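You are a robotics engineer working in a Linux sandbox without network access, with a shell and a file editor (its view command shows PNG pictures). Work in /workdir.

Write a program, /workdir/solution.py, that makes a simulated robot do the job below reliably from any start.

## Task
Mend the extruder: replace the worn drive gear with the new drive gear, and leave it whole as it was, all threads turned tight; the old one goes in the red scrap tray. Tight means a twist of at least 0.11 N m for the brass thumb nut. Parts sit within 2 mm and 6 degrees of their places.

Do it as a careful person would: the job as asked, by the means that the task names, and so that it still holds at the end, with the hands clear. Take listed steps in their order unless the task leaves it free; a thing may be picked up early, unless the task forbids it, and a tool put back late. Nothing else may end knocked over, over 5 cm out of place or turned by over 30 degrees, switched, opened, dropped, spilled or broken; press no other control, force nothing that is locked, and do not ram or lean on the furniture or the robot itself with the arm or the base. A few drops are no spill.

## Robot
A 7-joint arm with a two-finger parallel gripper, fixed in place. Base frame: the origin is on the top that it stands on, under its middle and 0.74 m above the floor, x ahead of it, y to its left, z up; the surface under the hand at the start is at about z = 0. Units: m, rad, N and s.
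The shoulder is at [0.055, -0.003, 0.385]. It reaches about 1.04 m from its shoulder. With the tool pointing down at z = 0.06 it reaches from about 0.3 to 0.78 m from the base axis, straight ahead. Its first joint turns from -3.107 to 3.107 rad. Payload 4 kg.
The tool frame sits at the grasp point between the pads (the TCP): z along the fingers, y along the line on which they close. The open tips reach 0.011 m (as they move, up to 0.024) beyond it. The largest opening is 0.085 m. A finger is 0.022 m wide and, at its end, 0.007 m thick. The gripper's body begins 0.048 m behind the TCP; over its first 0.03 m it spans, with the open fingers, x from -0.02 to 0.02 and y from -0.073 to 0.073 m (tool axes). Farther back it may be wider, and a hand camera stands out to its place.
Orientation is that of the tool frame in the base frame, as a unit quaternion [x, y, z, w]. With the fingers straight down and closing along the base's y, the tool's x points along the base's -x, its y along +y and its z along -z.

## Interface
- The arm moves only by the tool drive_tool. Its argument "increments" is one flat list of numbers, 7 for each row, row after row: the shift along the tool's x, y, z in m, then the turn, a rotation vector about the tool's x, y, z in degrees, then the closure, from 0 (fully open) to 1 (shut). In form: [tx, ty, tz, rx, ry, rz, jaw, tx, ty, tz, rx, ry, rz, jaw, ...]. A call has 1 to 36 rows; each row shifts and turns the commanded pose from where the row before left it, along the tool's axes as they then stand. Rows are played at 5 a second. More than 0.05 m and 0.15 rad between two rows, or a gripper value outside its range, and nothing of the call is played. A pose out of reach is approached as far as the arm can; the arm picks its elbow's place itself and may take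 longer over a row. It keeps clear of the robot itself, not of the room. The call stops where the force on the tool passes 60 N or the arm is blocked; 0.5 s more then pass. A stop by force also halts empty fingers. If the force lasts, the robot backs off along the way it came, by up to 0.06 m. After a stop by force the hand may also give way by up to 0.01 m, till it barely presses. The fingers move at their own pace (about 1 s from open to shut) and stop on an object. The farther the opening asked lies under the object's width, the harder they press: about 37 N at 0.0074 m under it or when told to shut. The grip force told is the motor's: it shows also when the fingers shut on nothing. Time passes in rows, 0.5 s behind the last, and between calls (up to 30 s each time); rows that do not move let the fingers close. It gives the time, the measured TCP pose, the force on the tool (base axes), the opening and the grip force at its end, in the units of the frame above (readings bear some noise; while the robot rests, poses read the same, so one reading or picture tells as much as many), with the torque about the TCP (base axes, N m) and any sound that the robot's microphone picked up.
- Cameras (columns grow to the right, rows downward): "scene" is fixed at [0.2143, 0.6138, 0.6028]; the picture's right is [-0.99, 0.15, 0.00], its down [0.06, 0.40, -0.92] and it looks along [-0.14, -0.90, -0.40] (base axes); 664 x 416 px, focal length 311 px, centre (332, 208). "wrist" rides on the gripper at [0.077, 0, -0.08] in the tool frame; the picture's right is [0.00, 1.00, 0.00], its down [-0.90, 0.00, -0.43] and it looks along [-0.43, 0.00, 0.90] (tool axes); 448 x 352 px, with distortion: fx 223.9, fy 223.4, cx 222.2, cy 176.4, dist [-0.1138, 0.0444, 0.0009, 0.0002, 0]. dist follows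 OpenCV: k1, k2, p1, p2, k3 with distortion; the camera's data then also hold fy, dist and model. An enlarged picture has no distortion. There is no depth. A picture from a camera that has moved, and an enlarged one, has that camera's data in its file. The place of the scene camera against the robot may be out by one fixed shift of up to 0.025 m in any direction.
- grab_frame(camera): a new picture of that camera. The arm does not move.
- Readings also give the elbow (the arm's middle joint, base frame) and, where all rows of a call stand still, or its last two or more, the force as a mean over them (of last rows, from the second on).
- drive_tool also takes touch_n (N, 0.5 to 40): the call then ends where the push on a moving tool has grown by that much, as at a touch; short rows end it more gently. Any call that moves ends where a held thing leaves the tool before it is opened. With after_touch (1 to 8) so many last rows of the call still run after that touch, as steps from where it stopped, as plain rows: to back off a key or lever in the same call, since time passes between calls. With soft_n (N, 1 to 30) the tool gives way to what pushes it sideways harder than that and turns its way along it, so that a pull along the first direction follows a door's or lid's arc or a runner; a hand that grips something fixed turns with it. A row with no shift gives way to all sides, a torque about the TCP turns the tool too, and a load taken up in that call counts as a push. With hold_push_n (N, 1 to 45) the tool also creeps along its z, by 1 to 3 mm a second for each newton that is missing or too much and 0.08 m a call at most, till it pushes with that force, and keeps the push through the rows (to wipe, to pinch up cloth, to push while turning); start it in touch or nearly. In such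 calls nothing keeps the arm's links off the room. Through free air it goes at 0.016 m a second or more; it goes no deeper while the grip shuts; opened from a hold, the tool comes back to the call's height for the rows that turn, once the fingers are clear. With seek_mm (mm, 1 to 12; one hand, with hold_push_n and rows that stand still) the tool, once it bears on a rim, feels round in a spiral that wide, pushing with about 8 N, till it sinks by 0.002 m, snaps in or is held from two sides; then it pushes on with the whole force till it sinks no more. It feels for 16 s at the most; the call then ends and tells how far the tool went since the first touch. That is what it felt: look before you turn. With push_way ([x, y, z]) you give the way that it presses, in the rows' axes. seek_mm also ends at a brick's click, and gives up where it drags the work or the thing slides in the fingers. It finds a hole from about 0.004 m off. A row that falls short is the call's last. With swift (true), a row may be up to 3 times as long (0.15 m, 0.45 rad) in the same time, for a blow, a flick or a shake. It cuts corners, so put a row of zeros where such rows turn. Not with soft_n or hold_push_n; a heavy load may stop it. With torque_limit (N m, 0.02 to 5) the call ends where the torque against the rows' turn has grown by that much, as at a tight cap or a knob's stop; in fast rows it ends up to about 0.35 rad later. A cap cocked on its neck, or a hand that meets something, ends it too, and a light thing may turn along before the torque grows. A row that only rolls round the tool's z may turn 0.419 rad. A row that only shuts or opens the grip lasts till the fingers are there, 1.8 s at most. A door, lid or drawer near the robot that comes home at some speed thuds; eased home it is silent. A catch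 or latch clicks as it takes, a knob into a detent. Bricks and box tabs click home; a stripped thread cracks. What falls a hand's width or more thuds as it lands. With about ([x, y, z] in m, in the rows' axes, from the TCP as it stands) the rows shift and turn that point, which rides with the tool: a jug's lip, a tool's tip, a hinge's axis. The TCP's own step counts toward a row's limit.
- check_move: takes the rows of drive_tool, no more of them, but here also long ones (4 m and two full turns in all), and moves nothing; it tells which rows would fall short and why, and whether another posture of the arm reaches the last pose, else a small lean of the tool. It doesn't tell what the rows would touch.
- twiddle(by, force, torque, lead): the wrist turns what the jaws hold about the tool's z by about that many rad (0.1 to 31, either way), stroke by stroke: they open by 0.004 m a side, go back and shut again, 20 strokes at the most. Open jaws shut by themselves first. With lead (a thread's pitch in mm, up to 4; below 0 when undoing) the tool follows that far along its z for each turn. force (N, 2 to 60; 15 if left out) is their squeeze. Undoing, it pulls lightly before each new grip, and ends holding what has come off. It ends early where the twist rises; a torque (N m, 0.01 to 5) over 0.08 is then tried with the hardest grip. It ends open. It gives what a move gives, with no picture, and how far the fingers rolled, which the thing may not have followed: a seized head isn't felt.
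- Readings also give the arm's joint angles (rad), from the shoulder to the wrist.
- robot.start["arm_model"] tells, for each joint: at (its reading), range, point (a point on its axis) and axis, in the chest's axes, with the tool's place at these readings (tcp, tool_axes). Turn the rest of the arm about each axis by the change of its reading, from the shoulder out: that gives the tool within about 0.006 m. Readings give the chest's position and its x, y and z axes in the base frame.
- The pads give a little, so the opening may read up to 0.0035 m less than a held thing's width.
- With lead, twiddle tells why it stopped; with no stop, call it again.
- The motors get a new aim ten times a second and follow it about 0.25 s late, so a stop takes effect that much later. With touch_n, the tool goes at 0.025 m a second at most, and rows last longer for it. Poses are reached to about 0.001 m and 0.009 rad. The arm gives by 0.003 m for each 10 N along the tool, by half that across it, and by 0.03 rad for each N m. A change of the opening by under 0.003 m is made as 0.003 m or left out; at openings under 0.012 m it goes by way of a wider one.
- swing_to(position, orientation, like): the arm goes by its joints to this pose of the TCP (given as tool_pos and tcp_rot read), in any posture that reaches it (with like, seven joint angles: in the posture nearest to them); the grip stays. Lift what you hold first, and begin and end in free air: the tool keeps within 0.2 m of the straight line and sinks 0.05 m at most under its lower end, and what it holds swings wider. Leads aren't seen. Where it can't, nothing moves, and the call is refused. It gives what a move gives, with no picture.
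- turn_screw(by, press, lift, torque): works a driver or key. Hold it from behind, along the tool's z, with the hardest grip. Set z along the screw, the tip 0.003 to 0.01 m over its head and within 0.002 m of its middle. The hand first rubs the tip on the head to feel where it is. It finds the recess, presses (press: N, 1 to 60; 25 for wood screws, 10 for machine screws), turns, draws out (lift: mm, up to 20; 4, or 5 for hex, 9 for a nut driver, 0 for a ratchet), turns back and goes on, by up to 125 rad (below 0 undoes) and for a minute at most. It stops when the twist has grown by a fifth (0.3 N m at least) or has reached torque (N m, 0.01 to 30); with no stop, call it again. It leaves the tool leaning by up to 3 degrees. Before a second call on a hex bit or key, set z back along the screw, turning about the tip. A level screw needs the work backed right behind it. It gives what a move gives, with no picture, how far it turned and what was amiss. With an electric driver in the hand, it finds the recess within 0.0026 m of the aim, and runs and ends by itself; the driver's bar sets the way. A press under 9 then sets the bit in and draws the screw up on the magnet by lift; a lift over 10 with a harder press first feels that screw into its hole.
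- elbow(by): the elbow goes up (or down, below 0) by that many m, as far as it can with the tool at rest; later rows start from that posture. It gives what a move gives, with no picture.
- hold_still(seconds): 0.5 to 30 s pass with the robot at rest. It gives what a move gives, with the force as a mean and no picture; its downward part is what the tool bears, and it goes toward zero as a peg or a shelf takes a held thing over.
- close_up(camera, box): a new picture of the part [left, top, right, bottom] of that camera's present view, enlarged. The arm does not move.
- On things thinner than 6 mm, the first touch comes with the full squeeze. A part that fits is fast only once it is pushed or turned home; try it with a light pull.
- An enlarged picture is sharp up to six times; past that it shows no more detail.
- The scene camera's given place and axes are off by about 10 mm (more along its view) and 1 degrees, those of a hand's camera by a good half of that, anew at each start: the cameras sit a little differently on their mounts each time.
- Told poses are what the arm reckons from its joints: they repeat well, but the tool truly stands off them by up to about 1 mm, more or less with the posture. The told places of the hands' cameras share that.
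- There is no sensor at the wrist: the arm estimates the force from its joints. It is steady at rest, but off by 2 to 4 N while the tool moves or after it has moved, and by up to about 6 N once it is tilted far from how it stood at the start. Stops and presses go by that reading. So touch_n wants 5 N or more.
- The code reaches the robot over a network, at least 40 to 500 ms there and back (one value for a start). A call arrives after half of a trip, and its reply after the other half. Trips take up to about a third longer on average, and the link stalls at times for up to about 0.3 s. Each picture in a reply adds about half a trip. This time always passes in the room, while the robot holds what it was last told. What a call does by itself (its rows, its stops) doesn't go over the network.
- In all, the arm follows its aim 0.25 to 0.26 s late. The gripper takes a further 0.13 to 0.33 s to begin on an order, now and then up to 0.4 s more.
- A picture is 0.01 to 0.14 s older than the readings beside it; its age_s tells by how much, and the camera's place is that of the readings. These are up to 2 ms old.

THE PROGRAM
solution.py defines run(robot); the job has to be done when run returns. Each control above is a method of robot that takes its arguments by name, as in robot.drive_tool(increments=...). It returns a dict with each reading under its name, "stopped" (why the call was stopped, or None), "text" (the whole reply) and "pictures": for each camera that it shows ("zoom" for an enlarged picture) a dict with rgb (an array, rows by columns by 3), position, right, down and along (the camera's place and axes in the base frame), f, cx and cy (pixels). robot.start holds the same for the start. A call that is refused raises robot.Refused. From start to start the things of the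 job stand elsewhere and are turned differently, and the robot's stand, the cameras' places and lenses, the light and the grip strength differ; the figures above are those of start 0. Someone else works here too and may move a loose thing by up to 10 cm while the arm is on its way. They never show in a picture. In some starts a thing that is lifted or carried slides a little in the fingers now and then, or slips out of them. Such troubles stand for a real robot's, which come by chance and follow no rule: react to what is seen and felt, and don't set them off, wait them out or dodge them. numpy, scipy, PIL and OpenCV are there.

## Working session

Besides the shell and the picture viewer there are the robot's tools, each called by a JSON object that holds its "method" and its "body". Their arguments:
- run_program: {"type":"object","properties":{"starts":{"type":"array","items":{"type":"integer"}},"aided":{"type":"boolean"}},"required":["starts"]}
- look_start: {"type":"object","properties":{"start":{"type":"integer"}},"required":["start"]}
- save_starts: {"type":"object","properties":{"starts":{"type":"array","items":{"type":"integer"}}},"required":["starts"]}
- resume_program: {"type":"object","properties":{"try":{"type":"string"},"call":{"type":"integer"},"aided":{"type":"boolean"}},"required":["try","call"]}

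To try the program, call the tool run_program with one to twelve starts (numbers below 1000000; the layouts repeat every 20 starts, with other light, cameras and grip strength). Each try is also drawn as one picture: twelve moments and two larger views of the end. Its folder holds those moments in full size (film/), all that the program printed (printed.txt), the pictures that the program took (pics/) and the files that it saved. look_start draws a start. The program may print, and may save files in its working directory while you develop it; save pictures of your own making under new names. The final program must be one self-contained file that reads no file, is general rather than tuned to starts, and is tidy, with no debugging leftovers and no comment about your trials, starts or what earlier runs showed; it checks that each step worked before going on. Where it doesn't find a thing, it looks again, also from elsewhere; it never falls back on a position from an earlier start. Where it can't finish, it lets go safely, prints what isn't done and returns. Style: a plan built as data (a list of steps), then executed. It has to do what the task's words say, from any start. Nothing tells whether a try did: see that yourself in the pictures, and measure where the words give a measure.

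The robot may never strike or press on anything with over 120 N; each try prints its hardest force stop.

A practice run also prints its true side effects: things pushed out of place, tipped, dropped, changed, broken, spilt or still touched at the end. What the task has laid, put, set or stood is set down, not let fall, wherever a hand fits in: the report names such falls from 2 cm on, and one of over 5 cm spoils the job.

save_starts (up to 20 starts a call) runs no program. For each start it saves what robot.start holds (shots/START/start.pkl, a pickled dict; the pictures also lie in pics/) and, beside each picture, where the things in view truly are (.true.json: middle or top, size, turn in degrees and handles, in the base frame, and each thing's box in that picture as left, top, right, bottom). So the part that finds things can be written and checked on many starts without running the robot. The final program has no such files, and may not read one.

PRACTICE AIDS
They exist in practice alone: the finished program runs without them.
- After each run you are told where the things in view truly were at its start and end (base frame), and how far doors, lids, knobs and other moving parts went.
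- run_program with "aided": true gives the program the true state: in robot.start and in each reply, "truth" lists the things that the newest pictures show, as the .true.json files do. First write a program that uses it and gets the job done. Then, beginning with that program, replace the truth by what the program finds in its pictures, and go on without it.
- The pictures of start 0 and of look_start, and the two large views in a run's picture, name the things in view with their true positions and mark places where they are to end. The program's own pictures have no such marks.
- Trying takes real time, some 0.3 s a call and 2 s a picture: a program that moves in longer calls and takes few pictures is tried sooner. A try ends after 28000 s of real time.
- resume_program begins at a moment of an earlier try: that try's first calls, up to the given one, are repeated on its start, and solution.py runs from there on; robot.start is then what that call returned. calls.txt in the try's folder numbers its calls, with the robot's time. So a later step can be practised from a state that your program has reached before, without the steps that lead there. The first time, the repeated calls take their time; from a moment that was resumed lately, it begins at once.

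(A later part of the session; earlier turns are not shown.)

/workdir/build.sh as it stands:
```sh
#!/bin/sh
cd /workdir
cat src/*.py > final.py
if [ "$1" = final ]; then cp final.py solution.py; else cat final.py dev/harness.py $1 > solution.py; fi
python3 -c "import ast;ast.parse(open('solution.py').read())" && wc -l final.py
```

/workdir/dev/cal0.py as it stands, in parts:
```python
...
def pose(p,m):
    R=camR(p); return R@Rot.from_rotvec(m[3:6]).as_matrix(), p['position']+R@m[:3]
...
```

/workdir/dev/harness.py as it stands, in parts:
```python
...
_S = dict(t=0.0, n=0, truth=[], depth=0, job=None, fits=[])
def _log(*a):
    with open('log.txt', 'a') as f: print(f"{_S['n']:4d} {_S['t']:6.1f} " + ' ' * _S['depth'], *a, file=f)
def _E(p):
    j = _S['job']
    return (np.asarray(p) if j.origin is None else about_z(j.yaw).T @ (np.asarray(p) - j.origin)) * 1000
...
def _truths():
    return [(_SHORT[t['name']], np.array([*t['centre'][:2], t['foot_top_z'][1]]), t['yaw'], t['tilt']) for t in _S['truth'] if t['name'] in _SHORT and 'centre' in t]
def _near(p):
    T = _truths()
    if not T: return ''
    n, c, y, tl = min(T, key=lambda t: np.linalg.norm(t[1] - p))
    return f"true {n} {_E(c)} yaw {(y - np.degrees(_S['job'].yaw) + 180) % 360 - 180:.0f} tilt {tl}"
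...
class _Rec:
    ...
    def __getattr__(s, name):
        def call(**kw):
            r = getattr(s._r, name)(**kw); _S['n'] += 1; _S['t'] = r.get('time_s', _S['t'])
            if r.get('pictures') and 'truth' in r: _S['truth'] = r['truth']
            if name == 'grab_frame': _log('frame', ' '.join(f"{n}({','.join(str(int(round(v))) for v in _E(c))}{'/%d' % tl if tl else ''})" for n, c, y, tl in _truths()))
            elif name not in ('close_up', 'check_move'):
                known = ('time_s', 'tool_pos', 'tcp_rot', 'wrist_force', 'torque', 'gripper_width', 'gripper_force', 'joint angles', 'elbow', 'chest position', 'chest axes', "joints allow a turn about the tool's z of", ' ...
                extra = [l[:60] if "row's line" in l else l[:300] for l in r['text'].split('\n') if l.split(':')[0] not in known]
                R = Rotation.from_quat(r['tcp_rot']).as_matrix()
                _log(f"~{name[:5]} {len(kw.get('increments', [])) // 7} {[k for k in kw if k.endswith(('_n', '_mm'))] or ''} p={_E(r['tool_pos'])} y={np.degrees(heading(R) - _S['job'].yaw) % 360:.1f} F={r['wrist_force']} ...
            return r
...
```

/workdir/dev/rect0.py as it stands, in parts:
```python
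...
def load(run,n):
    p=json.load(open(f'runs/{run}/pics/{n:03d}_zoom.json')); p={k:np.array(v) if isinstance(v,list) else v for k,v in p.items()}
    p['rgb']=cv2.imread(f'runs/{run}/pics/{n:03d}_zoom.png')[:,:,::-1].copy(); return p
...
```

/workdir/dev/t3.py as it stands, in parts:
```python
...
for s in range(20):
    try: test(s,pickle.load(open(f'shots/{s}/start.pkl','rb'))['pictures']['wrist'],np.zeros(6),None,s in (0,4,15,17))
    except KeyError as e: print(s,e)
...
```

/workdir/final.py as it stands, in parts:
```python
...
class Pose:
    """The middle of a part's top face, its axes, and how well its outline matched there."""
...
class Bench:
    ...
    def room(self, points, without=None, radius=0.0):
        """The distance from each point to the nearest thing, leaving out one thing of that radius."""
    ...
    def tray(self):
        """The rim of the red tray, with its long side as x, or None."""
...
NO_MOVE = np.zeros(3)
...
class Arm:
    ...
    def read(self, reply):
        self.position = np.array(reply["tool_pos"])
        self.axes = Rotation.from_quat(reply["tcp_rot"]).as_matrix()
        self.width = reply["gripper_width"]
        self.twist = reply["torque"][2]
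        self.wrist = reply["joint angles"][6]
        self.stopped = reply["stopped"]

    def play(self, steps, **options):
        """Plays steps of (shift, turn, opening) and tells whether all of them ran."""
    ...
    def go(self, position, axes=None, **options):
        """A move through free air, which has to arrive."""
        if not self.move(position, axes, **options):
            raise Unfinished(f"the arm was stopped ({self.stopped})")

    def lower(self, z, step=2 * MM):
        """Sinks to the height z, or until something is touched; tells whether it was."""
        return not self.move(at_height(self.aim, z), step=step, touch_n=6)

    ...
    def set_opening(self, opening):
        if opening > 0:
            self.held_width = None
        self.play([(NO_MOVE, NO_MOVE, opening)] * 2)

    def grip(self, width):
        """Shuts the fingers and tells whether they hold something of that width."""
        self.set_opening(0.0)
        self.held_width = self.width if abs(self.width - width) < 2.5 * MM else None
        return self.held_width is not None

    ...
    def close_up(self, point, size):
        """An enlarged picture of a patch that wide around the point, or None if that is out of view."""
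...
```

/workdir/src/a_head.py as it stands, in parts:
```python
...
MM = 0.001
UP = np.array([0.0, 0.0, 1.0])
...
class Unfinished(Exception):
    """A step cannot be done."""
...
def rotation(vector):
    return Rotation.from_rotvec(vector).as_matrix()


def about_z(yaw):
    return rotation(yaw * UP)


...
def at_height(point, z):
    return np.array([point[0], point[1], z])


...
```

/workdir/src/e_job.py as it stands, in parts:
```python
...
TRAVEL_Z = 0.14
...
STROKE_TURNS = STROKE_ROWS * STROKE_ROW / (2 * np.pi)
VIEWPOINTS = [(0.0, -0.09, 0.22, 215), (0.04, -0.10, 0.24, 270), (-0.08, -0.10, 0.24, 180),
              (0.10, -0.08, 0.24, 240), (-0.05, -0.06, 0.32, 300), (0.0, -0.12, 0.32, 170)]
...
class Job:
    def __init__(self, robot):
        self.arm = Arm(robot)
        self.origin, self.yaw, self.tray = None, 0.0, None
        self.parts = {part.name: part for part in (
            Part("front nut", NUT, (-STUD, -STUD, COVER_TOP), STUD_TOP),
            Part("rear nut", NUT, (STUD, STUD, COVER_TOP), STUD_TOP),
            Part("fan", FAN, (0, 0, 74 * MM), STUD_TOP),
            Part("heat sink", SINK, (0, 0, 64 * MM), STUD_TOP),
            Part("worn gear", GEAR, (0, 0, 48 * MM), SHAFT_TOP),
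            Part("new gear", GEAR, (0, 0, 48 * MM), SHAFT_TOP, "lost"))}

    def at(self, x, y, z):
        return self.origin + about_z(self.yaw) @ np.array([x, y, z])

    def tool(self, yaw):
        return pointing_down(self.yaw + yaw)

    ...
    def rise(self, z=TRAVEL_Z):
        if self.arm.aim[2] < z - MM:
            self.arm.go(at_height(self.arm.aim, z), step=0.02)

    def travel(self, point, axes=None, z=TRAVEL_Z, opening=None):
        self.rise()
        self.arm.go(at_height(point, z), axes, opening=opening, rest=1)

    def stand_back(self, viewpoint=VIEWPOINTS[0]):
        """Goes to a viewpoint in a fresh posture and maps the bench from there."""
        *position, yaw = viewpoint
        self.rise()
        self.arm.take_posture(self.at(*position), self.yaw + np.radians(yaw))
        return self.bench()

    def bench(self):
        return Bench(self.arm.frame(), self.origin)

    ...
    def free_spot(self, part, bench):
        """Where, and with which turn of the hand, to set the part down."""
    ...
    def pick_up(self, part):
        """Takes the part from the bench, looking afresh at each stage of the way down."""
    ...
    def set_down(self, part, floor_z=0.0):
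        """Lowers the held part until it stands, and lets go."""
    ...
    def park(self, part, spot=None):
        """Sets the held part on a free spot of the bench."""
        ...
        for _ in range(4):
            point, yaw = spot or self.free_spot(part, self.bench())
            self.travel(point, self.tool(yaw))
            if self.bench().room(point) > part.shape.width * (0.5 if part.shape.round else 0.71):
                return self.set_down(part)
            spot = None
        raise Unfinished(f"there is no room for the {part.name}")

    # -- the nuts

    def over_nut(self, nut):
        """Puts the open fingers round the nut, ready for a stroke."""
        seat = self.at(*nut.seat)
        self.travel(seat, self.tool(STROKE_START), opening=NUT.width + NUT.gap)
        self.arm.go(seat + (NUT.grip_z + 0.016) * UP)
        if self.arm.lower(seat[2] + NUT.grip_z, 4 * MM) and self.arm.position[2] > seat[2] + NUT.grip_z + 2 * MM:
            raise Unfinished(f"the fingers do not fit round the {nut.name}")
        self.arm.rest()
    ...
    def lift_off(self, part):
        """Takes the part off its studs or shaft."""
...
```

View /workdir/runs/013_start5/film.png

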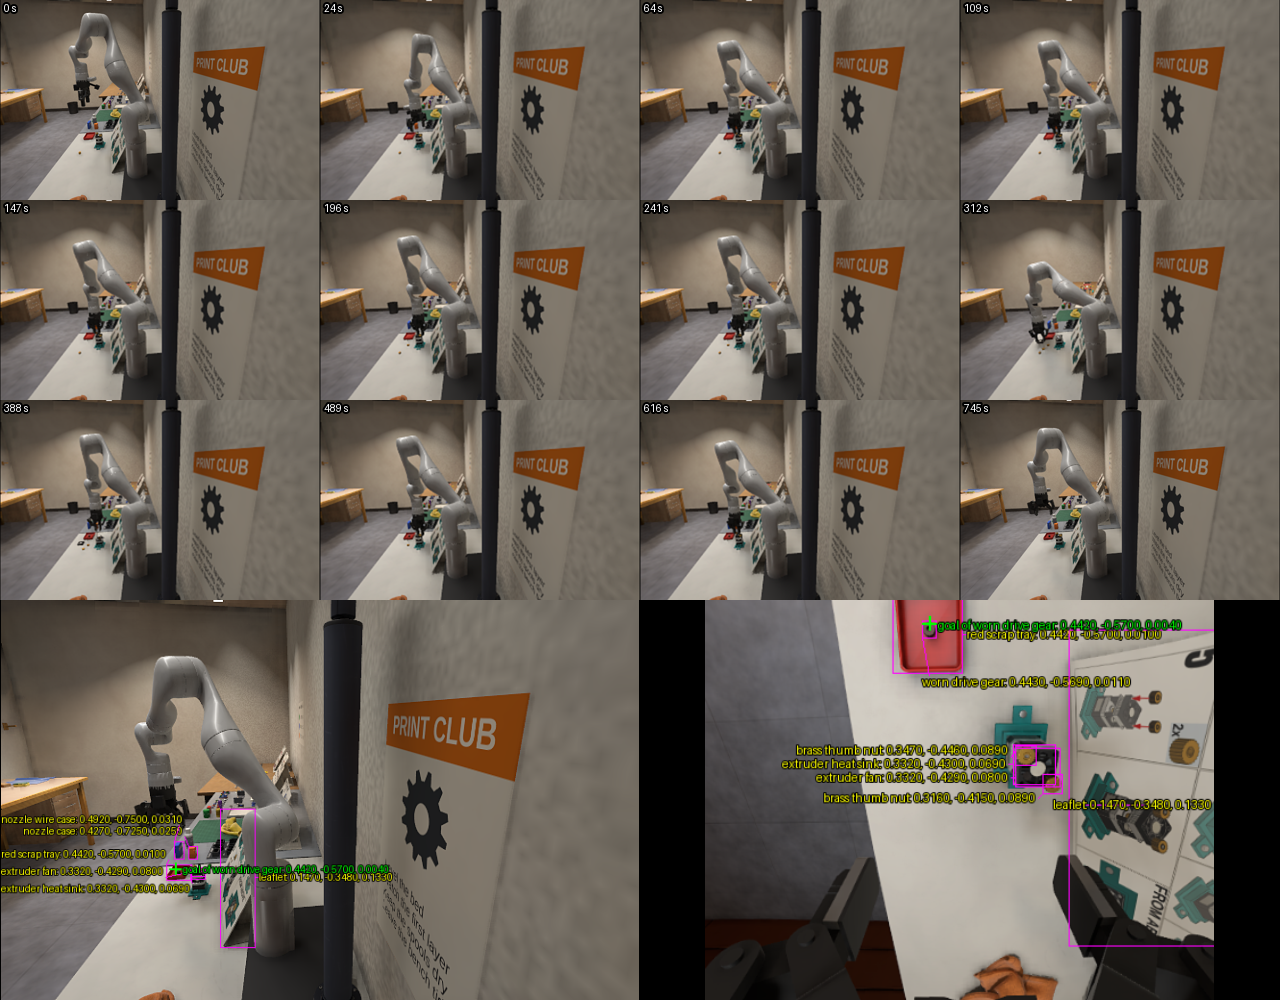

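```bash
cd /workdir && python3 - <<'E'
import re
p='src/e_job.py'; s=open(p).read()
s=s.replace('''    # -- the nuts
''','''    # -- righting a part that has fallen over

    def tipping_spot(self, part, bench):
        """Where, and with which turn of the hand, there is room and reach to lean the hand both ways."""
        points = bench.grid[::3, ::3].reshape(-1, 3)
        yaws, merit = np.radians(np.arange(90, 201, 10)), []
        for yaw in yaws:
            ahead, side = self.tool(yaw)[:, 0], self.tool(yaw)[:, 1]
            gaps = [np.full(len(points), 0.012)]
            gaps += [bench.room(points + along * ahead + across * side) - 0.016
                     for along in (0.01, -0.03) for across in np.linspace(-1, 1, 3) * (part.shape.width / 2 + 0.006)]
            for along, radius in ((0.107, 0.035), (0.05, 0.05), (-0.06, 0.06), (-0.14, 0.05), (-0.22, 0.05)):
                local = (points + along * ahead - self.origin) @ about_z(self.yaw)
                gaps += [np.linalg.norm(local, axis=1) - radius - 0.032, 0.05 - radius - local[:, 1]]
            wrist = np.linalg.norm((points - 0.28 * ahead)[:, :2], axis=1)
            gaps += [0.2 * (wrist - 0.31), 0.2 * (0.62 - wrist)]
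            merit.append(np.min(gaps, axis=0) - 0.002 * abs(yaw - np.pi)
                         - 0.01 * np.linalg.norm(points - self.at(0, -0.11, 0), axis=1))
        k, best = np.unravel_index(np.argmax(merit), np.shape(merit))
        if merit[k][best] < -0.012:
            raise Unfinished(f"there is no room to turn the {part.name} over")
        return points[best], yaws[k]

    def tip_over(self, shape, spot, yaw, before, after):
        """Gives the part at the spot a quarter turn, which takes its middle from one height to the other."""
        arm, wide = self.arm, shape.width + shape.gap + 2 * MM
        first, last = (self.tool(yaw) @ rotation([0, lean, 0]) for lean in LEANS)
        corner = spot + max(14.5 * MM - after, 3 * MM) * self.tool(yaw)[:, 0]
        low = corner - first @ PAD_CORNER + 1.5 * MM * UP
        arm.go(low + 0.024 * UP, first, opening=wide)
        arm.lower(low[2], 3 * MM)
        gripped = arm.grip(shape.width)
        if gripped:
            middle = first.T @ (at_height(spot, before) - arm.aim)
            arm.go(at_height(spot, 0.04) - first @ middle)
            arm.go(at_height(spot, 0.04) - last @ middle, last, rest=1)
            arm.lower(after - 4 * MM - (last @ middle)[2])
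        arm.set_opening(wide)
        arm.go(arm.aim + 0.035 * UP, step=0.02)
        return gripped

    # -- the nuts
''')
s=s.replace('''VIEWPOINTS =''','''LEANS = np.radians([-28, 62])
PAD_CORNER = np.array([11 * MM, 0.0, 24 * MM])
VIEWPOINTS =''',1)
open(p,'w').write(s)
E
cat > dev/drop.py <<'E'
import os, random
_START = int(os.getcwd().split('start')[-1]) if 'start' in os.getcwd() else -1
_log('cwd', os.getcwd())
def _shoot(job, point, tag, size):
    v = job.arm.close_up(point, size)
    if v is not None:
        _S['fits'].append(dict(n=_S['n'], shape='photo', tag=tag, mount=job.arm.mount.copy(), truth=_truths(), raw=_S['truth'], E=(job.origin, job.yaw), point=point, pic={k: x for k, x in v.picture.items() if k != 'rgb'}))
        _log('  photo', tag, _near(point))
def _photos(job, part, point, tag):
    job.rise(0.08); job.arm.go(at_height(point, TRAVEL_Z), job.tool(np.pi), opening=0.06, rest=1)
    _shoot(job, point, tag, 1.35 * part.shape.width + 0.02)
    job.arm.go(at_height(point, TRAVEL_Z), job.tool(np.radians(250)), rest=1)
    _shoot(job, point, tag, 1.35 * part.shape.width + 0.02)
    job.arm.go(at_height(point, 0.065), rest=1)
    _shoot(job, point, tag, 1.35 * part.shape.width + 0.01)
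    job.stand_back(); _shoot(job, point, tag, 1.35 * part.shape.width + 0.024)
def flip(job, part):
    spot, yaw = job.tipping_spot(part, job.stand_back())
    job.pick_up(part); job.travel(spot, job.tool(yaw)); job.set_down(part)
    spot = at_height(part.pose.position, 0.0); sh = part.shape
    hs = [sh.height / 2, sh.width / 2] * 3
    for k in range(4):
        job.travel(spot, job.tool(yaw))
        ok = job.tip_over(sh, spot, yaw, hs[k], hs[k + 1])
        if k < 2 or k == 3: _photos(job, part, at_height(spot, hs[k + 1]), f'{part.name} {k + 1}')
        else: job.rise(0.08)
    part.pose = Pose(at_height(spot, sh.height), part.pose.axes)
    spot = job.free_spot(part, job.stand_back()); job.pick_up(part); job.park(part, spot)
def drop(job, part):
    arm = job.arm; rnd = random.Random(_START * 10 + list(job.parts).index(part.name))
    spot, yaw = job.free_spot(part, job.stand_back())
    if part.name == 'worn gear': spot, yaw = job.tray.position, np.pi
    back = part.name == 'new gear' or (part.name != 'worn gear' and rnd.random() < 0.5)
    if part.place == 'seat': job.lift_off(part)
    else: job.pick_up(part); job.rise()
    seat = job.at(*part.seat)
    if back and part.name != 'new gear': job.travel(spot, job.tool(yaw))
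    goal = at_height(seat if back else spot, TRAVEL_Z)
    n = int(np.ceil(np.linalg.norm(goal - arm.aim) / 0.04)); k = rnd.randint(-1, n - 1)
    arm.held_width = None; start = _E(arm.aim)
    w = part.shape.width + 0.004
    arm.play(([(0.003 * UP, NO_MOVE, w)] if k < 0 else []) + [((goal - arm.aim) / n, NO_MOVE, w if i >= k else 0.0) for i in range(n)] + [(NO_MOVE, NO_MOVE, w)] * 8)
    part.place = 'lost'
    job.stand_back()
    _log('DROP', part.name, 'back' if back else 'out', start, _E(goal), k, n)
    for n_, c, y, tl in _truths():
        if n_ == {'front nut': 'nut', 'rear nut': 'nut', 'fan': 'fan', 'heat sink': 'sink', 'worn gear': 'worn', 'new gear': 'new'}[part.name]:
            _log('LAND', n_, _E(c), tl); _shoot(job, c - 0.005 * UP, 'drop ' + part.name, 1.35 * part.shape.width + 0.024)
if _START in (2, 5, 13):
    PLAN = PLAN[:3] + [('flip', flip, 'new gear')] + PLAN[3:4] + [('flip', flip, 'front nut')] + PLAN[4:6] + [('flip', flip, 'fan')] + PLAN[6:7] + [('flip', flip, 'heat sink')]
else:
    PLAN = PLAN[:3] + [('drop', drop, n) for n in ('front nut', 'rear nut', 'fan', 'heat sink', 'worn gear', 'new gear')]
E
./build.sh dev/drop.py; grep -h "cwd" runs/*/log.txt | head -2; head -3 runs/013_start4/log.txt
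```

```text
1108 final.py
   0    0.0  > find_extruder()
   1    1.1   ~drive 3  p=[484.1 250.3 421. ] y=180.0 F=[-1.3, 0.3, 0.9] Tz=-0.03 w=85.3 g=0.0 j3=-0.34 
   2    3.6   ~drive 9  p=[484.3 249.6 420.1] y=108.7 F=[-0.1, 0.5, 2.5] Tz=0.07 w=85.3 g=0.1 j3=-0.10 
```

```bash
cd /workdir && python3 - <<'E'
import pickle
tp={s:[round(v,4) for v in pickle.load(open(f'shots/{s}/start.pkl','rb'))['tool_pos']] for s in range(20)}
print(len({tuple(v) for v in tp.values()}))
s=open('dev/drop.py').read()
s=s.replace("_START = int(os.getcwd().split('start')[-1]) if 'start' in os.getcwd() else -1\n_log('cwd', os.getcwd())\n", f"_TP = {tp}\n")
i=s.index('if _START in')
s=s[:i]+'''_run2 = run
def run(robot):
    global PLAN, _START
    _START = min(_TP, key=lambda s: np.linalg.norm(np.array(_TP[s]) - robot.start['tool_pos']))
    _log('start', _START, os.getcwd())
'''+''.join('    '+l+'\n' for l in s[i:].splitlines())+'    _run2(robot)\n'
open('dev/drop.py','w').write(s)
for k,v in tp.items(): print(k,v,end='; ')
E
./build.sh dev/drop.py
```

```text
20
0 [0.3219, -0.4378, 0.2923]; 1 [0.4891, -0.0656, 0.372]; 2 [0.4044, -0.3639, 0.3248]; 3 [0.2686, 0.4724, 0.2865]; 4 [0.4842, 0.2505, 0.3655]; 5 [0.3777, -0.3904, 0.3373]; 6 [0.3077, 0.345, 0.303]; 7 [0.1672, 0.4578, 0.3023]; 8 [0.5296, -0.1245, 0.2957]; 9 [0.1712, 0.451, 0.3782]; 10 [0.478, 0.2578, 0.3762]; 11 [0.5314, 0.0665, 0.3096]; 12 [0.3123, -0.3956, 0.3126]; 13 [0.1066, 0.4474, 0.3333]; 14 [0.4477, 0.1037, 0.3881]; 15 [0.3995, -0.3689, 0.293]; 16 [0.5403, -0.0351, 0.3767]; 17 [0.255, -0.3806, 0.3837]; 18 [0.1841, 0.4217, 0.374]; 19 [0.0898, -0.5188, 0.2829]; 1108 final.py
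```

{"method": "run_program", "body": {"starts": [2,5,13,0,1,6,7,9,12,14,18,19], "aided": true}}

```text
start 2: the program ran to its end; ended at 674 s after 401 calls; force stops 0; side effects: none; picture: runs/014_start2/film.png
truly, at the start (base frame, m): new drive gear middle [0.335, 0.059, 0.007], turned -150.0 degrees; extruder heat sink middle [0.33, -0.118, 0.069], turned -180.0 degrees; extruder fan middle [0.33, -0.118, 0.079], turned -180.0 degrees; brass thumb nut middle [0.346, -0.102, 0.089], turned -180.0 degrees; brass thumb nut middle [0.314, -0.134, 0.089], turned -180.0 degrees; red scrap tray top [0.47, -0.008, 0.004], turned -180.0 degrees; leaflet middle [0.225, -0.353, 0.133], turned 163.0 degrees
truly, at the end (base frame, m): new drive gear middle [0.347, -0.04, 0.007], turned 180.0 degrees; extruder heat sink middle [0.33, -0.118, 0.069], turned -180.0 degrees; extruder fan middle [0.292, -0.022, 0.005], turned 109.0 degrees; brass thumb nut middle [0.389, -0.022, 0.005], turned -114.0 degrees; brass thumb nut middle [0.33, 0.014, 0.005], turned -9.0 degrees; red scrap tray top [0.47, -0.008, 0.004], turned -180.0 degrees; red scrap tray middle [0.47, -0.008, 0.01], turned -180.0 degrees; nozzle case middle [0.625, -0.023, 0.025], turned -180.0 degrees; leaflet middle [0.206, -0.359, 0.133], turned 163.0 degrees; nozzle wire case middle [0.65, 0.042, 0.031], turned -180.0 degrees
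Stopped: the arm was stopped (stopped in row 4: the arm was blocked (upper arm on something outside); the commanded pose is now the measured one). Not done: flip; take off the heat sink; flip.

start 5: the program ran to its end; ended at 1003 s after 629 calls; force stops 0; side effects: none; picture: runs/014_start5/film.png
truly, at the start (base frame, m): new drive gear middle [0.441, -0.345, 0.007], turned 89.0 degrees; extruder heat sink middle [0.332, -0.43, 0.069], turned 90.0 degrees; extruder fan middle [0.332, -0.43, 0.079], turned 90.0 degrees; brass thumb nut middle [0.347, -0.446, 0.089], turned 90.0 degrees; brass thumb nut middle [0.316, -0.415, 0.089], turned 90.0 degrees; red scrap tray top [0.442, -0.57, 0.004], turned 90.0 degrees; leaflet middle [0.147, -0.348, 0.133], turned 101.0 degrees; red scrap tray middle [0.442, -0.57, 0.01], turned 90.0 degrees
truly, at the end (base frame, m): new drive gear middle [0.428, -0.472, 0.007], turned 11.0 degrees; extruder heat sink middle [0.349, -0.538, 0.006], turned 45.0 degrees; extruder fan middle [0.494, -0.454, 0.005], turned 45.0 degrees; brass thumb nut middle [0.44, -0.412, 0.005], turned -130.0 degrees; brass thumb nut middle [0.434, -0.365, 0.005], turned -107.0 degrees; worn drive gear middle [0.332, -0.43, 0.055], turned 90.0 degrees; red scrap tray top [0.442, -0.57, 0.004], turned 90.0 degrees; red scrap tray middle [0.442, -0.57, 0.01], turned 90.0 degrees; leaflet middle [0.147, -0.348, 0.133], turned 101.0 degrees; nozzle case middle [0.427, -0.725, 0.025], turned 90.0 degrees; nozzle wire case middle [0.492, -0.75, 0.031], turned 90.0 degrees

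start 13: the program ran to its end; ended at 1039 s after 630 calls; force stops 0; side effects: none; picture: runs/014_start13/film.png
truly, at the start (base frame, m): new drive gear middle [0.419, 0.347, 0.007], turned -160.0 degrees; extruder heat sink middle [0.43, 0.282, 0.069], turned -180.0 degrees; extruder fan middle [0.43, 0.282, 0.079], turned -180.0 degrees; brass thumb nut middle [0.446, 0.298, 0.089], turned -180.0 degrees; brass thumb nut middle [0.414, 0.266, 0.089], turned -180.0 degrees; red scrap tray top [0.57, 0.392, 0.004], turned 180.0 degrees
truly, at the end (base frame, m): new drive gear middle [0.43, 0.354, 0.007], turned -172.0 degrees; extruder heat sink middle [0.328, 0.408, 0.006], turned 91.0 degrees; extruder fan middle [0.442, 0.444, 0.005], turned 135.0 degrees; brass thumb nut middle [0.472, 0.378, 0.005], turned -49.0 degrees; brass thumb nut middle [0.388, 0.378, 0.005], turned -23.0 degrees; worn drive gear middle [0.43, 0.282, 0.055], turned 180.0 degrees; red scrap tray top [0.57, 0.392, 0.004], turned 180.0 degrees; red scrap tray middle [0.57, 0.392, 0.01], turned 180.0 degrees; leaflet middle [0.364, 0.073, 0.133], turned -167.0 degrees; nozzle case middle [0.725, 0.377, 0.025], turned 180.0 degrees; nozzle wire case middle [0.75, 0.442, 0.031], turned 180.0 degrees

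start 0: the program ran to its end; ended at 345 s after 186 calls; force stops 0; side effects: none; picture: runs/014_start0/film.png
truly, at the start (base frame, m): new drive gear middle [0.348, -0.345, 0.007], turned 75.0 degrees; extruder heat sink middle [0.282, -0.43, 0.069], turned 90.0 degrees; extruder fan middle [0.282, -0.43, 0.079], turned 90.0 degrees; brass thumb nut middle [0.298, -0.446, 0.089], turned 90.0 degrees; brass thumb nut middle [0.266, -0.414, 0.089], turned 90.0 degrees; red scrap tray top [0.392, -0.57, 0.004], turned 90.0 degrees; leaflet middle [0.105, -0.35, 0.133], turned 91.0 degrees; red scrap tray middle [0.392, -0.57, 0.01], turned 90.0 degrees; nozzle case middle [0.377, -0.725, 0.025], turned 90.0 degrees; nozzle wire case middle [0.442, -0.75, 0.031], turned 90.0 degrees
truly, at the end (base frame, m): new drive gear middle [0.348, -0.345, 0.007], turned 75.0 degrees; extruder heat sink middle [0.282, -0.43, 0.069], turned 90.0 degrees; extruder fan middle [0.282, -0.43, 0.08], turned 90.0 degrees; brass thumb nut middle [0.353, -0.447, 0.005], turned -116.0 degrees; brass thumb nut middle [0.39, -0.413, 0.005], turned -93.0 degrees; red scrap tray top [0.392, -0.57, 0.004], turned 90.0 degrees; red scrap tray middle [0.392, -0.57, 0.01], turned 90.0 degrees; leaflet middle [0.105, -0.35, 0.133], turned 91.0 degrees; nozzle case middle [0.377, -0.725, 0.025], turned 90.0 degrees; nozzle wire case middle [0.442, -0.75, 0.031], turned 90.0 degrees
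Stopped: the fingers do not fit in. Not done: drop; drop.

start 1: the program ran to its end; ended at 374 s after 190 calls; force stops 0; side effects: ext gear worn was dropped, not set down; picture: runs/014_start1/film.png
truly, at the start (base frame, m): new drive gear middle [0.171, 0.242, 0.007], turned -158.0 degrees; extruder heat sink middle [0.317, 0.15, 0.069], turned -135.0 degrees; extruder fan middle [0.317, 0.15, 0.079], turned -135.0 degrees; brass thumb nut middle [0.317, 0.172, 0.089], turned -135.0 degrees; brass thumb nut middle [0.317, 0.128, 0.089], turned -135.0 degrees; red scrap tray top [0.338, 0.327, 0.004], turned -135.0 degrees; leaflet middle [0.438, -0.102, 0.133], turned -142.0 degrees
truly, at the end (base frame, m):

start 6: the program ran to its end; ended at 390 s after 193 calls; force stops 0; side effects: ext nut0 on the floor; ext gear worn was dropped, not set down; picture: runs/014_start6/film.png
truly, at the start (base frame, m): new drive gear middle [0.21, 0.22, 0.007], turned -100.0 degrees; extruder heat sink middle [0.317, 0.15, 0.069], turned -135.0 degrees; extruder fan middle [0.317, 0.15, 0.079], turned -135.0 degrees; brass thumb nut middle [0.317, 0.172, 0.089], turned -135.0 degrees; brass thumb nut middle [0.317, 0.128, 0.089], turned -135.0 degrees; red scrap tray top [0.338, 0.327, 0.004], turned -135.0 degrees; red scrap tray middle [0.338, 0.327, 0.01], turned -135.0 degrees; nozzle case middle [0.458, 0.426, 0.025], turned -135.0 degrees; nozzle wire case middle [0.43, 0.489, 0.031], turned -135.0 degrees; bed spray bottle middle [0.508, 0.532, 0.05], turned -135.0 degrees
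truly, at the end (base frame, m): new drive gear middle [0.329, 0.452, 0.006], turned 91.0 degrees; extruder heat sink middle [0.259, 0.168, 0.009], turned -55.0 degrees; extruder fan middle [0.162, 0.069, 0.005], turned 117.0 degrees; brass thumb nut middle [0.221, 0.231, 0.009], turned 43.0 degrees; worn drive gear middle [0.116, 0.018, 0.007], turned 66.0 degrees; red scrap tray top [0.338, 0.327, 0.004], turned -135.0 degrees; red scrap tray middle [0.338, 0.327, 0.01], turned -135.0 degrees; leaflet middle [0.362, -0.057, 0.133], turned -142.0 degrees; nozzle case middle [0.458, 0.426, 0.025], turned -135.0 degrees; nozzle wire case middle [0.43, 0.489, 0.031], turned -135.0 degrees

start 7: the program ran to its end; ended at 380 s after 196 calls; force stops 0; side effects: ext gear worn was dropped, not set down; picture: runs/014_start7/film.png
truly, at the start (base frame, m): new drive gear middle [0.35, 0.405, 0.007], turned 152.0 degrees; extruder heat sink middle [0.43, 0.282, 0.069], turned -180.0 degrees; extruder fan middle [0.43, 0.282, 0.079], turned -180.0 degrees; brass thumb nut middle [0.446, 0.298, 0.089], turned -180.0 degrees; brass thumb nut middle [0.414, 0.266, 0.089], turned -180.0 degrees; red scrap tray top [0.57, 0.392, 0.004], turned 180.0 degrees
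truly, at the end (base frame, m): new drive gear middle [0.448, 0.21, 0.007], turned -176.0 degrees; extruder heat sink middle [0.311, 0.374, 0.006], turned -143.0 degrees; extruder fan middle [0.418, 0.362, 0.005], turned -153.0 degrees; brass thumb nut middle [0.415, 0.486, 0.005], turned -14.0 degrees; brass thumb nut middle [0.456, 0.356, 0.005], turned 45.0 degrees; worn drive gear middle [0.546, 0.367, 0.011], turned -67.0 degrees; red scrap tray top [0.57, 0.39, 0.004], turned -179.0 degrees; red scrap tray middle [0.57, 0.39, 0.01], turned -179.0 degrees; leaflet middle [0.358, 0.076, 0.133], turned -173.0 degrees; nozzle case middle [0.725, 0.377, 0.025], turned 180.0 degrees; nozzle wire case middle [0.75, 0.442, 0.031], turned 180.0 degrees

start 9: the program ran to its end; ended at 400 s after 229 calls; force stops 0; side effects: ext fan on the floor; ext gear worn was dropped, not set down; picture: runs/014_start9/film.png
truly, at the start (base frame, m): new drive gear middle [0.261, 0.24, 0.007], turned -156.0 degrees; extruder heat sink middle [0.317, 0.15, 0.069], turned -135.0 degrees; extruder fan middle [0.317, 0.15, 0.079], turned -135.0 degrees; brass thumb nut middle [0.317, 0.172, 0.089], turned -135.0 degrees; brass thumb nut middle [0.317, 0.128, 0.089], turned -135.0 degrees; red scrap tray top [0.338, 0.327, 0.004], turned -135.0 degrees; red scrap tray middle [0.338, 0.327, 0.01], turned -135.0 degrees; nozzle wire case middle [0.43, 0.489, 0.031], turned -135.0 degrees
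truly, at the end (base frame, m): new drive gear middle [0.26, 0.238, 0.007], turned -156.0 degrees; extruder heat sink middle [0.269, 0.266, 0.006], turned -39.0 degrees; extruder fan middle [0.048, 0.336, -0.735], turned 3.0 degrees; brass thumb nut middle [0.321, 0.228, 0.009], turned 58.0 degrees; brass thumb nut middle [0.253, 0.208, 0.005], turned -27.0 degrees; worn drive gear middle [0.334, 0.296, 0.011], turned -133.0 degrees; red scrap tray top [0.337, 0.328, 0.004], turned -135.0 degrees; red scrap tray middle [0.337, 0.328, 0.01], turned -135.0 degrees; leaflet middle [0.382, -0.032, 0.133], turned -128.0 degrees; nozzle case middle [0.458, 0.426, 0.025], turned -135.0 degrees; nozzle wire case middle [0.43, 0.489, 0.031], turned -135.0 degrees
Stopped: the new gear could not be picked up. Not done: drop.

start 12: the program ran to its end; ended at 371 s after 199 calls; force stops 0; side effects: ext gear worn was dropped, not set down; picture: runs/014_start12/film.png
truly, at the start (base frame, m): new drive gear middle [0.239, -0.305, 0.007], turned 124.0 degrees; extruder heat sink middle [0.282, -0.43, 0.069], turned 90.0 degrees; extruder fan middle [0.282, -0.43, 0.079], turned 90.0 degrees; brass thumb nut middle [0.297, -0.446, 0.089], turned 90.0 degrees; brass thumb nut middle [0.266, -0.415, 0.089], turned 90.0 degrees; red scrap tray top [0.392, -0.57, 0.004], turned 90.0 degrees; red scrap tray middle [0.392, -0.57, 0.01], turned 90.0 degrees; leaflet middle [-0.009, -0.408, 0.133], turned 71.0 degrees; nozzle case middle [0.377, -0.725, 0.025], turned 90.0 degrees
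truly, at the end (base frame, m): new drive gear middle [0.251, -0.338, 0.007], turned 120.0 degrees; extruder heat sink middle [0.352, -0.365, 0.006], turned 101.0 degrees; extruder fan middle [0.346, -0.433, 0.005], turned 86.0 degrees; brass thumb nut middle [0.376, -0.49, 0.005], turned 110.0 degrees; brass thumb nut middle [0.099, -0.398, 0.01], turned -138.0 degrees; worn drive gear middle [0.336, -0.505, 0.007], turned 94.0 degrees; red scrap tray top [0.392, -0.57, 0.004], turned 90.0 degrees; red scrap tray middle [0.392, -0.57, 0.01], turned 90.0 degrees; nozzle case middle [0.377, -0.725, 0.025], turned 90.0 degrees; nozzle wire case middle [0.442, -0.75, 0.031], turned 90.0 degrees; leaflet middle [-0.009, -0.408, 0.133], turned 71.0 degrees

start 14: the program ran to its end; ended at 317 s after 133 calls; force stops 0; side effects: none; picture: runs/014_start14/film.png
truly, at the start (base frame, m): new drive gear middle [0.322, 0.358, 0.007], turned 147.0 degrees; extruder heat sink middle [0.43, 0.282, 0.069], turned -180.0 degrees; extruder fan middle [0.43, 0.282, 0.079], turned -180.0 degrees; brass thumb nut middle [0.446, 0.298, 0.089], turned -180.0 degrees; brass thumb nut middle [0.414, 0.266, 0.089], turned -180.0 degrees; red scrap tray top [0.57, 0.392, 0.004], turned -180.0 degrees; leaflet middle [0.384, 0.062, 0.133], turned 160.0 degrees
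truly, at the end (base frame, m): new drive gear middle [0.322, 0.358, 0.007], turned 147.0 degrees; extruder heat sink middle [0.43, 0.282, 0.069], turned -180.0 degrees; extruder fan middle [0.43, 0.282, 0.08], turned -179.0 degrees; brass thumb nut middle [0.445, 0.297, 0.093], turned -39.0 degrees; brass thumb nut middle [0.414, 0.266, 0.093], turned -32.0 degrees; red scrap tray top [0.57, 0.392, 0.004], turned -180.0 degrees; red scrap tray middle [0.57, 0.392, 0.01], turned -180.0 degrees; leaflet middle [0.384, 0.062, 0.133], turned 160.0 degrees; nozzle case middle [0.725, 0.377, 0.025], turned -180.0 degrees; nozzle wire case middle [0.75, 0.442, 0.031], turned -180.0 degrees
Stopped: the fan could not be gripped. Not done: drop; drop; drop; drop.

start 18: the program ran to its end; ended at 396 s after 194 calls; force stops 0; side effects: ext sink on the floor; ext gear worn was dropped, not set down; picture: runs/014_start18/film.png
truly, at the start (base frame, m): new drive gear middle [0.443, 0.384, 0.007], turned 164.0 degrees; extruder heat sink middle [0.43, 0.282, 0.069], turned -180.0 degrees; extruder fan middle [0.43, 0.282, 0.079], turned -180.0 degrees; brass thumb nut middle [0.446, 0.298, 0.089], turned -180.0 degrees; brass thumb nut middle [0.414, 0.266, 0.089], turned -180.0 degrees; red scrap tray top [0.57, 0.392, 0.004], turned 180.0 degrees
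truly, at the end (base frame, m): new drive gear middle [0.424, 0.461, 0.007], turned -150.0 degrees; extruder fan middle [0.377, 0.346, 0.01], turned -174.0 degrees; brass thumb nut middle [0.393, 0.374, 0.005], turned 0.0 degrees; brass thumb nut middle [0.412, 0.328, 0.005], turned -59.0 degrees; worn drive gear middle [0.477, 0.349, 0.007], turned -130.0 degrees; red scrap tray top [0.57, 0.392, 0.004], turned 180.0 degrees; red scrap tray middle [0.57, 0.392, 0.01], turned 180.0 degrees; nozzle case middle [0.725, 0.377, 0.025], turned 180.0 degrees; nozzle wire case middle [0.75, 0.442, 0.031], turned 180.0 degrees; leaflet middle [0.396, -0.035, 0.133], turned 176.0 degrees

start 19: the program ran to its end; ended at 381 s after 194 calls; force stops 0; side effects: ext gear worn was dropped, not set down; picture: runs/014_start19/film.png
truly, at the start (base frame, m): new drive gear middle [0.444, -0.434, 0.007], turned 78.0 degrees; extruder heat sink middle [0.282, -0.43, 0.069], turned 90.0 degrees; extruder fan middle [0.282, -0.43, 0.079], turned 90.0 degrees; brass thumb nut middle [0.297, -0.446, 0.089], turned 90.0 degrees; brass thumb nut middle [0.266, -0.415, 0.089], turned 90.0 degrees; red scrap tray top [0.392, -0.57, 0.004], turned 90.0 degrees; leaflet middle [0.086, -0.367, 0.133], turned 99.0 degrees; red scrap tray middle [0.392, -0.57, 0.01], turned 90.0 degrees; nozzle case middle [0.377, -0.725, 0.025], turned 90.0 degrees
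truly, at the end (base frame, m):
```

```bash
cd /workdir; for s in 0 1 6 7 9 12 14 18 19; do echo "== $s"; grep -E "DROP|LAND" runs/014_start$s/log.txt | sed -E 's/ +/ /g' | cut -d' ' -f4- | tr '\n' ' ' | sed 's/DROP/\n/g; s/LAND//g; s/\[ /[/g' | sed -E 's/\.[0-9]?//g' ; echo; done; grep -B14 -A3 "blocked" runs/014_start2/log.txt | head -40 | cut -c1-220
```

```text
== 0

 front nut out [-15 -15 140 ] [-11 -84 140 ] 0 2  nut [-17 -70 9 ] 0  nut [15 16 93 ] 0 
 rear nut back [18 -108 140 ] [15 15 140 ] -1 4  nut [-17 -70 9 ] 0  nut [16 -107 9 ] 0 
 fan out [0 0 140] [-41 -138 140 ] -1 4  fan [-0 1 85 ] 0 
 heat sink back [-41 -138 140 ] [0 0 140] 3 4  sink [-0 0 75 ] 0 
== 1

 front nut out [-15 -15 140 ] [-4 -89 140 ] 0 2  nut [27 -64 9 ] 180  nut [15 15 93 ] 0 
 rear nut back [-21 -80 140 ] [15 15 140 ] 2 3  nut [27 -64 9 ] 180  nut [59 13 18] 151 
 fan back [-29 -89 140 ] [0 0 140] 1 3 
 heat sink back [-29 -89 140 ] [0 0 140] 0 3 
 worn gear out [0 -0 140] [-143 -108 140 ] -1 5 
 new gear back [38 -168 140 ] [0 0 140] 0 5 
== 6

 front nut back [-21 -80 140 ] [-15 -15 140 ] 1 2  nut [935 -2635 -719 ] 90  nut [15 14 93 ] 0 
 rear nut back [-21 -80 140 ] [15 15 140 ] 0 3  nut [935 -2635 -719 ] 90  nut [11 -126 19 ] 90 
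 fan out [0 0 140] [-25 -84 140 ] 0 3  fan [166 -53 10 ] 0 
 heat sink back [-42 -110 140 ] [0 0 140] 1 3  sink [28 -54 18 ] 172 
 worn gear out [0 0 140] [-139 -112 140 ] 2 5  worn [235 -49 15 ] 90 
 new gear back [26 -124 140 ] [0 0 140] 2 4  new [-222 -206 17 ] 68 
== 7

 front nut out [-15 -15 140 ] [-12 -84 140 ] 0 2  nut [14 -203 9 ] 0  nut [16 16 93 ] 0 
 rear nut back [-12 -84 140 ] [15 15 140 ] -1 3  nut [14 -203 9 ] 0  nut [-25 -73 9 ] 0 
 fan back [11 -126 140 ] [0 0 140] 3 4  fan [12 -79 10 ] 180 
 heat sink back [-30 -149 140 ] [0 0 140] 3 4  sink [119 -91 11 ] 0 
 worn gear out [0 -0 140] [-132 -117 140 ] 3 5  worn [-115 -84 20 ] 90 
 new gear back [79 -123 140 ] [0 0 140] 2 4  new [-17 72 13 ] 90 
== 9

 front nut back [-63 -63 140 ] [-15 -15 140 ] -1 2  nut [-58 -52 21 ] 90  nut [15 15 93 ] 0 
 rear nut back [0 -67 140 ] [15 15 140 ] 0 3  nut [-58 -52 21 ] 90  nut [4 -83 9 ] 180 
 fan back [-4 -165 140 ] [0 0 140] 3 5  fan [58 -321 -730 ] 180 
 heat sink out [0 0 140] [-4 -165 140 ] 2 5  sink [-46 -118 26 ] 157 
 worn gear out [0 0 140] [-133 -103 140 ] 3 5  worn [-115 -91 18 ] 0 
== 12

 front nut out [-15 -15 140 ] [-12 -84 140 ] -1 2  nut [-16 -14 98 ] 0  nut [15 16 93] 0 
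 rear nut back [-12 -84 140 ] [15 15 140 ] 2 3  nut [-16 -14 98 ] 0  nut [32 182 23 ] 120 
 fan out [0 -0 140] [-6 -90 140 ] 1 3  fan [-3 -64 10 ] 0 
 heat sink back [65 -102 140 ] [0 0 140] -1 4  sink [64 -70 11 ] 0 
 worn gear out [0 -0 140] [-137 -102 140 ] 1 5  worn [-75 -53 14 ] 0 
 new gear back [125 42 140 ] [0 0 140] 0 4  new [92 30 14 ] 0 
== 14

 front nut out [-15 -15 140 ] [-12 -84 140 ] -1 2  nut [-15 -14 98 ] 0  nut [15 16 93 ] 0 
 rear nut out [15 15 140 ] [-12 -84 140 ] -1 3  nut [-15 -14 98 ] 0  nut [15 16 98 ] 0 
== 18

 front nut back [41 -96 140 ] [-15 -15 140 ] -1 3  nut [34 -85 9 ] 0  nut [15 16 93 ] 0 
 rear nut out [15 15 140 ] [-54 -83 140 ] -1 4  nut [34 -85 9 ] 0  nut [6 -2 94 ] 180 
 fan back [89 -108 140 ] [0 0 140] 0 4  fan [52 -63 20 ] 12 
 heat sink back [77 -150 140 ] [0 0 140] 4 5  sink [122 -273 -729 ] 0 
 worn gear out [-0 -0 140] [-129 -109 140 ] 1 5  worn [-47 -66 16 ] 90 
 new gear back [-13 -102 140 ] [0 0 140] -1 3  new [5 -178 16 ] 90 
== 19

 front nut back [-12 -84 140] [-15 -15 140 ] 0 2  nut [-9 -45 9 ] 0  nut [15 15 93 ] 0 
 rear nut out [15 15 140 ] [-18 -108 140] 3 4  nut [-9 -45 9 ] 0  nut [25 -111 9 ] 180 
 fan back [-42 -108 140] [0 0 140] 1 3  fan [89 -18 10 ] 0 
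 heat sink out [0 -0 140] [-42 -108 140] 0 3  sink [-8 -64 24 ] 160 
 worn gear out [0 -0 140] [-142 -112 140 ] 3 5  worn [-132 -111 18 ] 0 
 new gear back [-3 -162 140 ] [0 0 140] 3 5 
 390  649.6   = take(fan, <[-108.3    0.3   10. ] 0.1 s1.35>) -> True 
 390  649.6     hold [-0.1  0.2 15. ] lean -0.1 <[-108.3    0.3   10. ] 0.1 s0.00> true fan [-106.8   -1.1   10. ] yaw 0 tilt 0
 391  649.6      search FAN <[-107.9    0.1    9.5] -0.0 s1.24> true fan [-106.8   -1.1   10. ] yaw 0 tilt 0
 391  649.6   = look_on_bench(fan, <[-108.3    0.3   10. ] 0.1 s1.35>, 0.003) -> <[-108.2    0.1   10. ] -0.0 s1.24> true fan [-106.8   -1.1   10. ] yaw 0 tilt 0
 391  649.6    hold [-0.2  0.  15. ] lean -0.1 <[-108.2    0.1   10. ] -0.0 s0.00> true fan [-106.8   -1.1   10. ] yaw 0 tilt 0
 392  651.8  ~drive 6  p=[-107.9    0.4  140.5] y=180.0 F=[-0.2, -0.3, -0.3] Tz=0.09 w=40.0 g=36.3 j3=-0.29 
 393  655.0  ~drive 13  p=[ 38.5 -94.9 139.8] y=109.1 F=[0.6, 0.3, 0.3] Tz=-0.01 w=40.0 g=36.0 j3=-0.07 ['out of reach, approached as far as the arm can: row 10 (row 10: joint 4 at its end (1 is at the shoulder); short b
 393  655.0  > set_down(fan)
 394  661.4   ~drive 5  p=[ 38.8 -94.8  39. ] y=109.1 F=[-1.5, 2.0, 1.6] Tz=0.02 w=40.0 g=37.2 j3=-1.33 
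 395  664.0   ~drive 12 ['touch_n'] p=[ 38.5 -94.5  24.7] y=109.1 F=[-1.2, 1.2, 1.3] Tz=0.11 w=40.0 g=36.2 j3=-1.29 ['stopped in row 10: the force on the tool changed by as much ']
 396  665.4   ~drive 2  p=[ 38.5 -94.5  24.7] y=109.1 F=[-1.2, 1.1, 0.4] Tz=0.12 w=51.9 g=0.1 j3=-1.29 
 397  667.2   ~drive 6  p=[ 38.9 -94.9 140.2] y=108.6 F=[-2.7, -0.4, 0.3] Tz=0.03 w=51.9 g=0.0 j3=-1.66 
 398  668.4  ~drive 3  p=[ -6.2 -83.2 140. ] y=108.5 F=[-1.7, 2.9, 0.5] Tz=0.03 w=51.9 g=0.1 j3=-1.65 
 398  668.4  > tip_over(FAN, [ 38.7 -94.6   0. ], 1.571, 0.005, 0.02)
 399  670.8   ~drive 4  p=[-12.8 -66.1  62. ] y=109.4 F=[-1.1, 1.9, -0.4] Tz=0.23 w=54.8 g=0.0 j3=-1.49 ['the upper arm leant on something, up to 64 N', 'hardest press of base, trunk or arm so far: 62 N', 'stops so far: 
 399  670.8  ! tip_over Unfinished('the arm was stopped (stopped in row 4: the arm was blocked (upper arm on something outside); the commanded pose is now the measured one)')
 399  670.8  > withdraw()
 400  672.1   ~drive 4  p=[-12.7 -65.8 140.4] y=109.4 F=[-1.6, 0.5, -0.8] Tz=-0.11 w=54.8 g=0.1 j3=-1.64 ['hardest press of base, trunk or arm so far: 62 N', 'stops so far: 1']
 401  673.5   ~drive 4  p=[  0.4 -80.2 249.5] y=109.5 F=[-1.4, 0.0, -1.9] Tz=-0.14 w=54.8 g=0.1 j3=-1.85 ['hardest press of base, trunk or arm so far: 62 N', 'stops so far: 1']
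```

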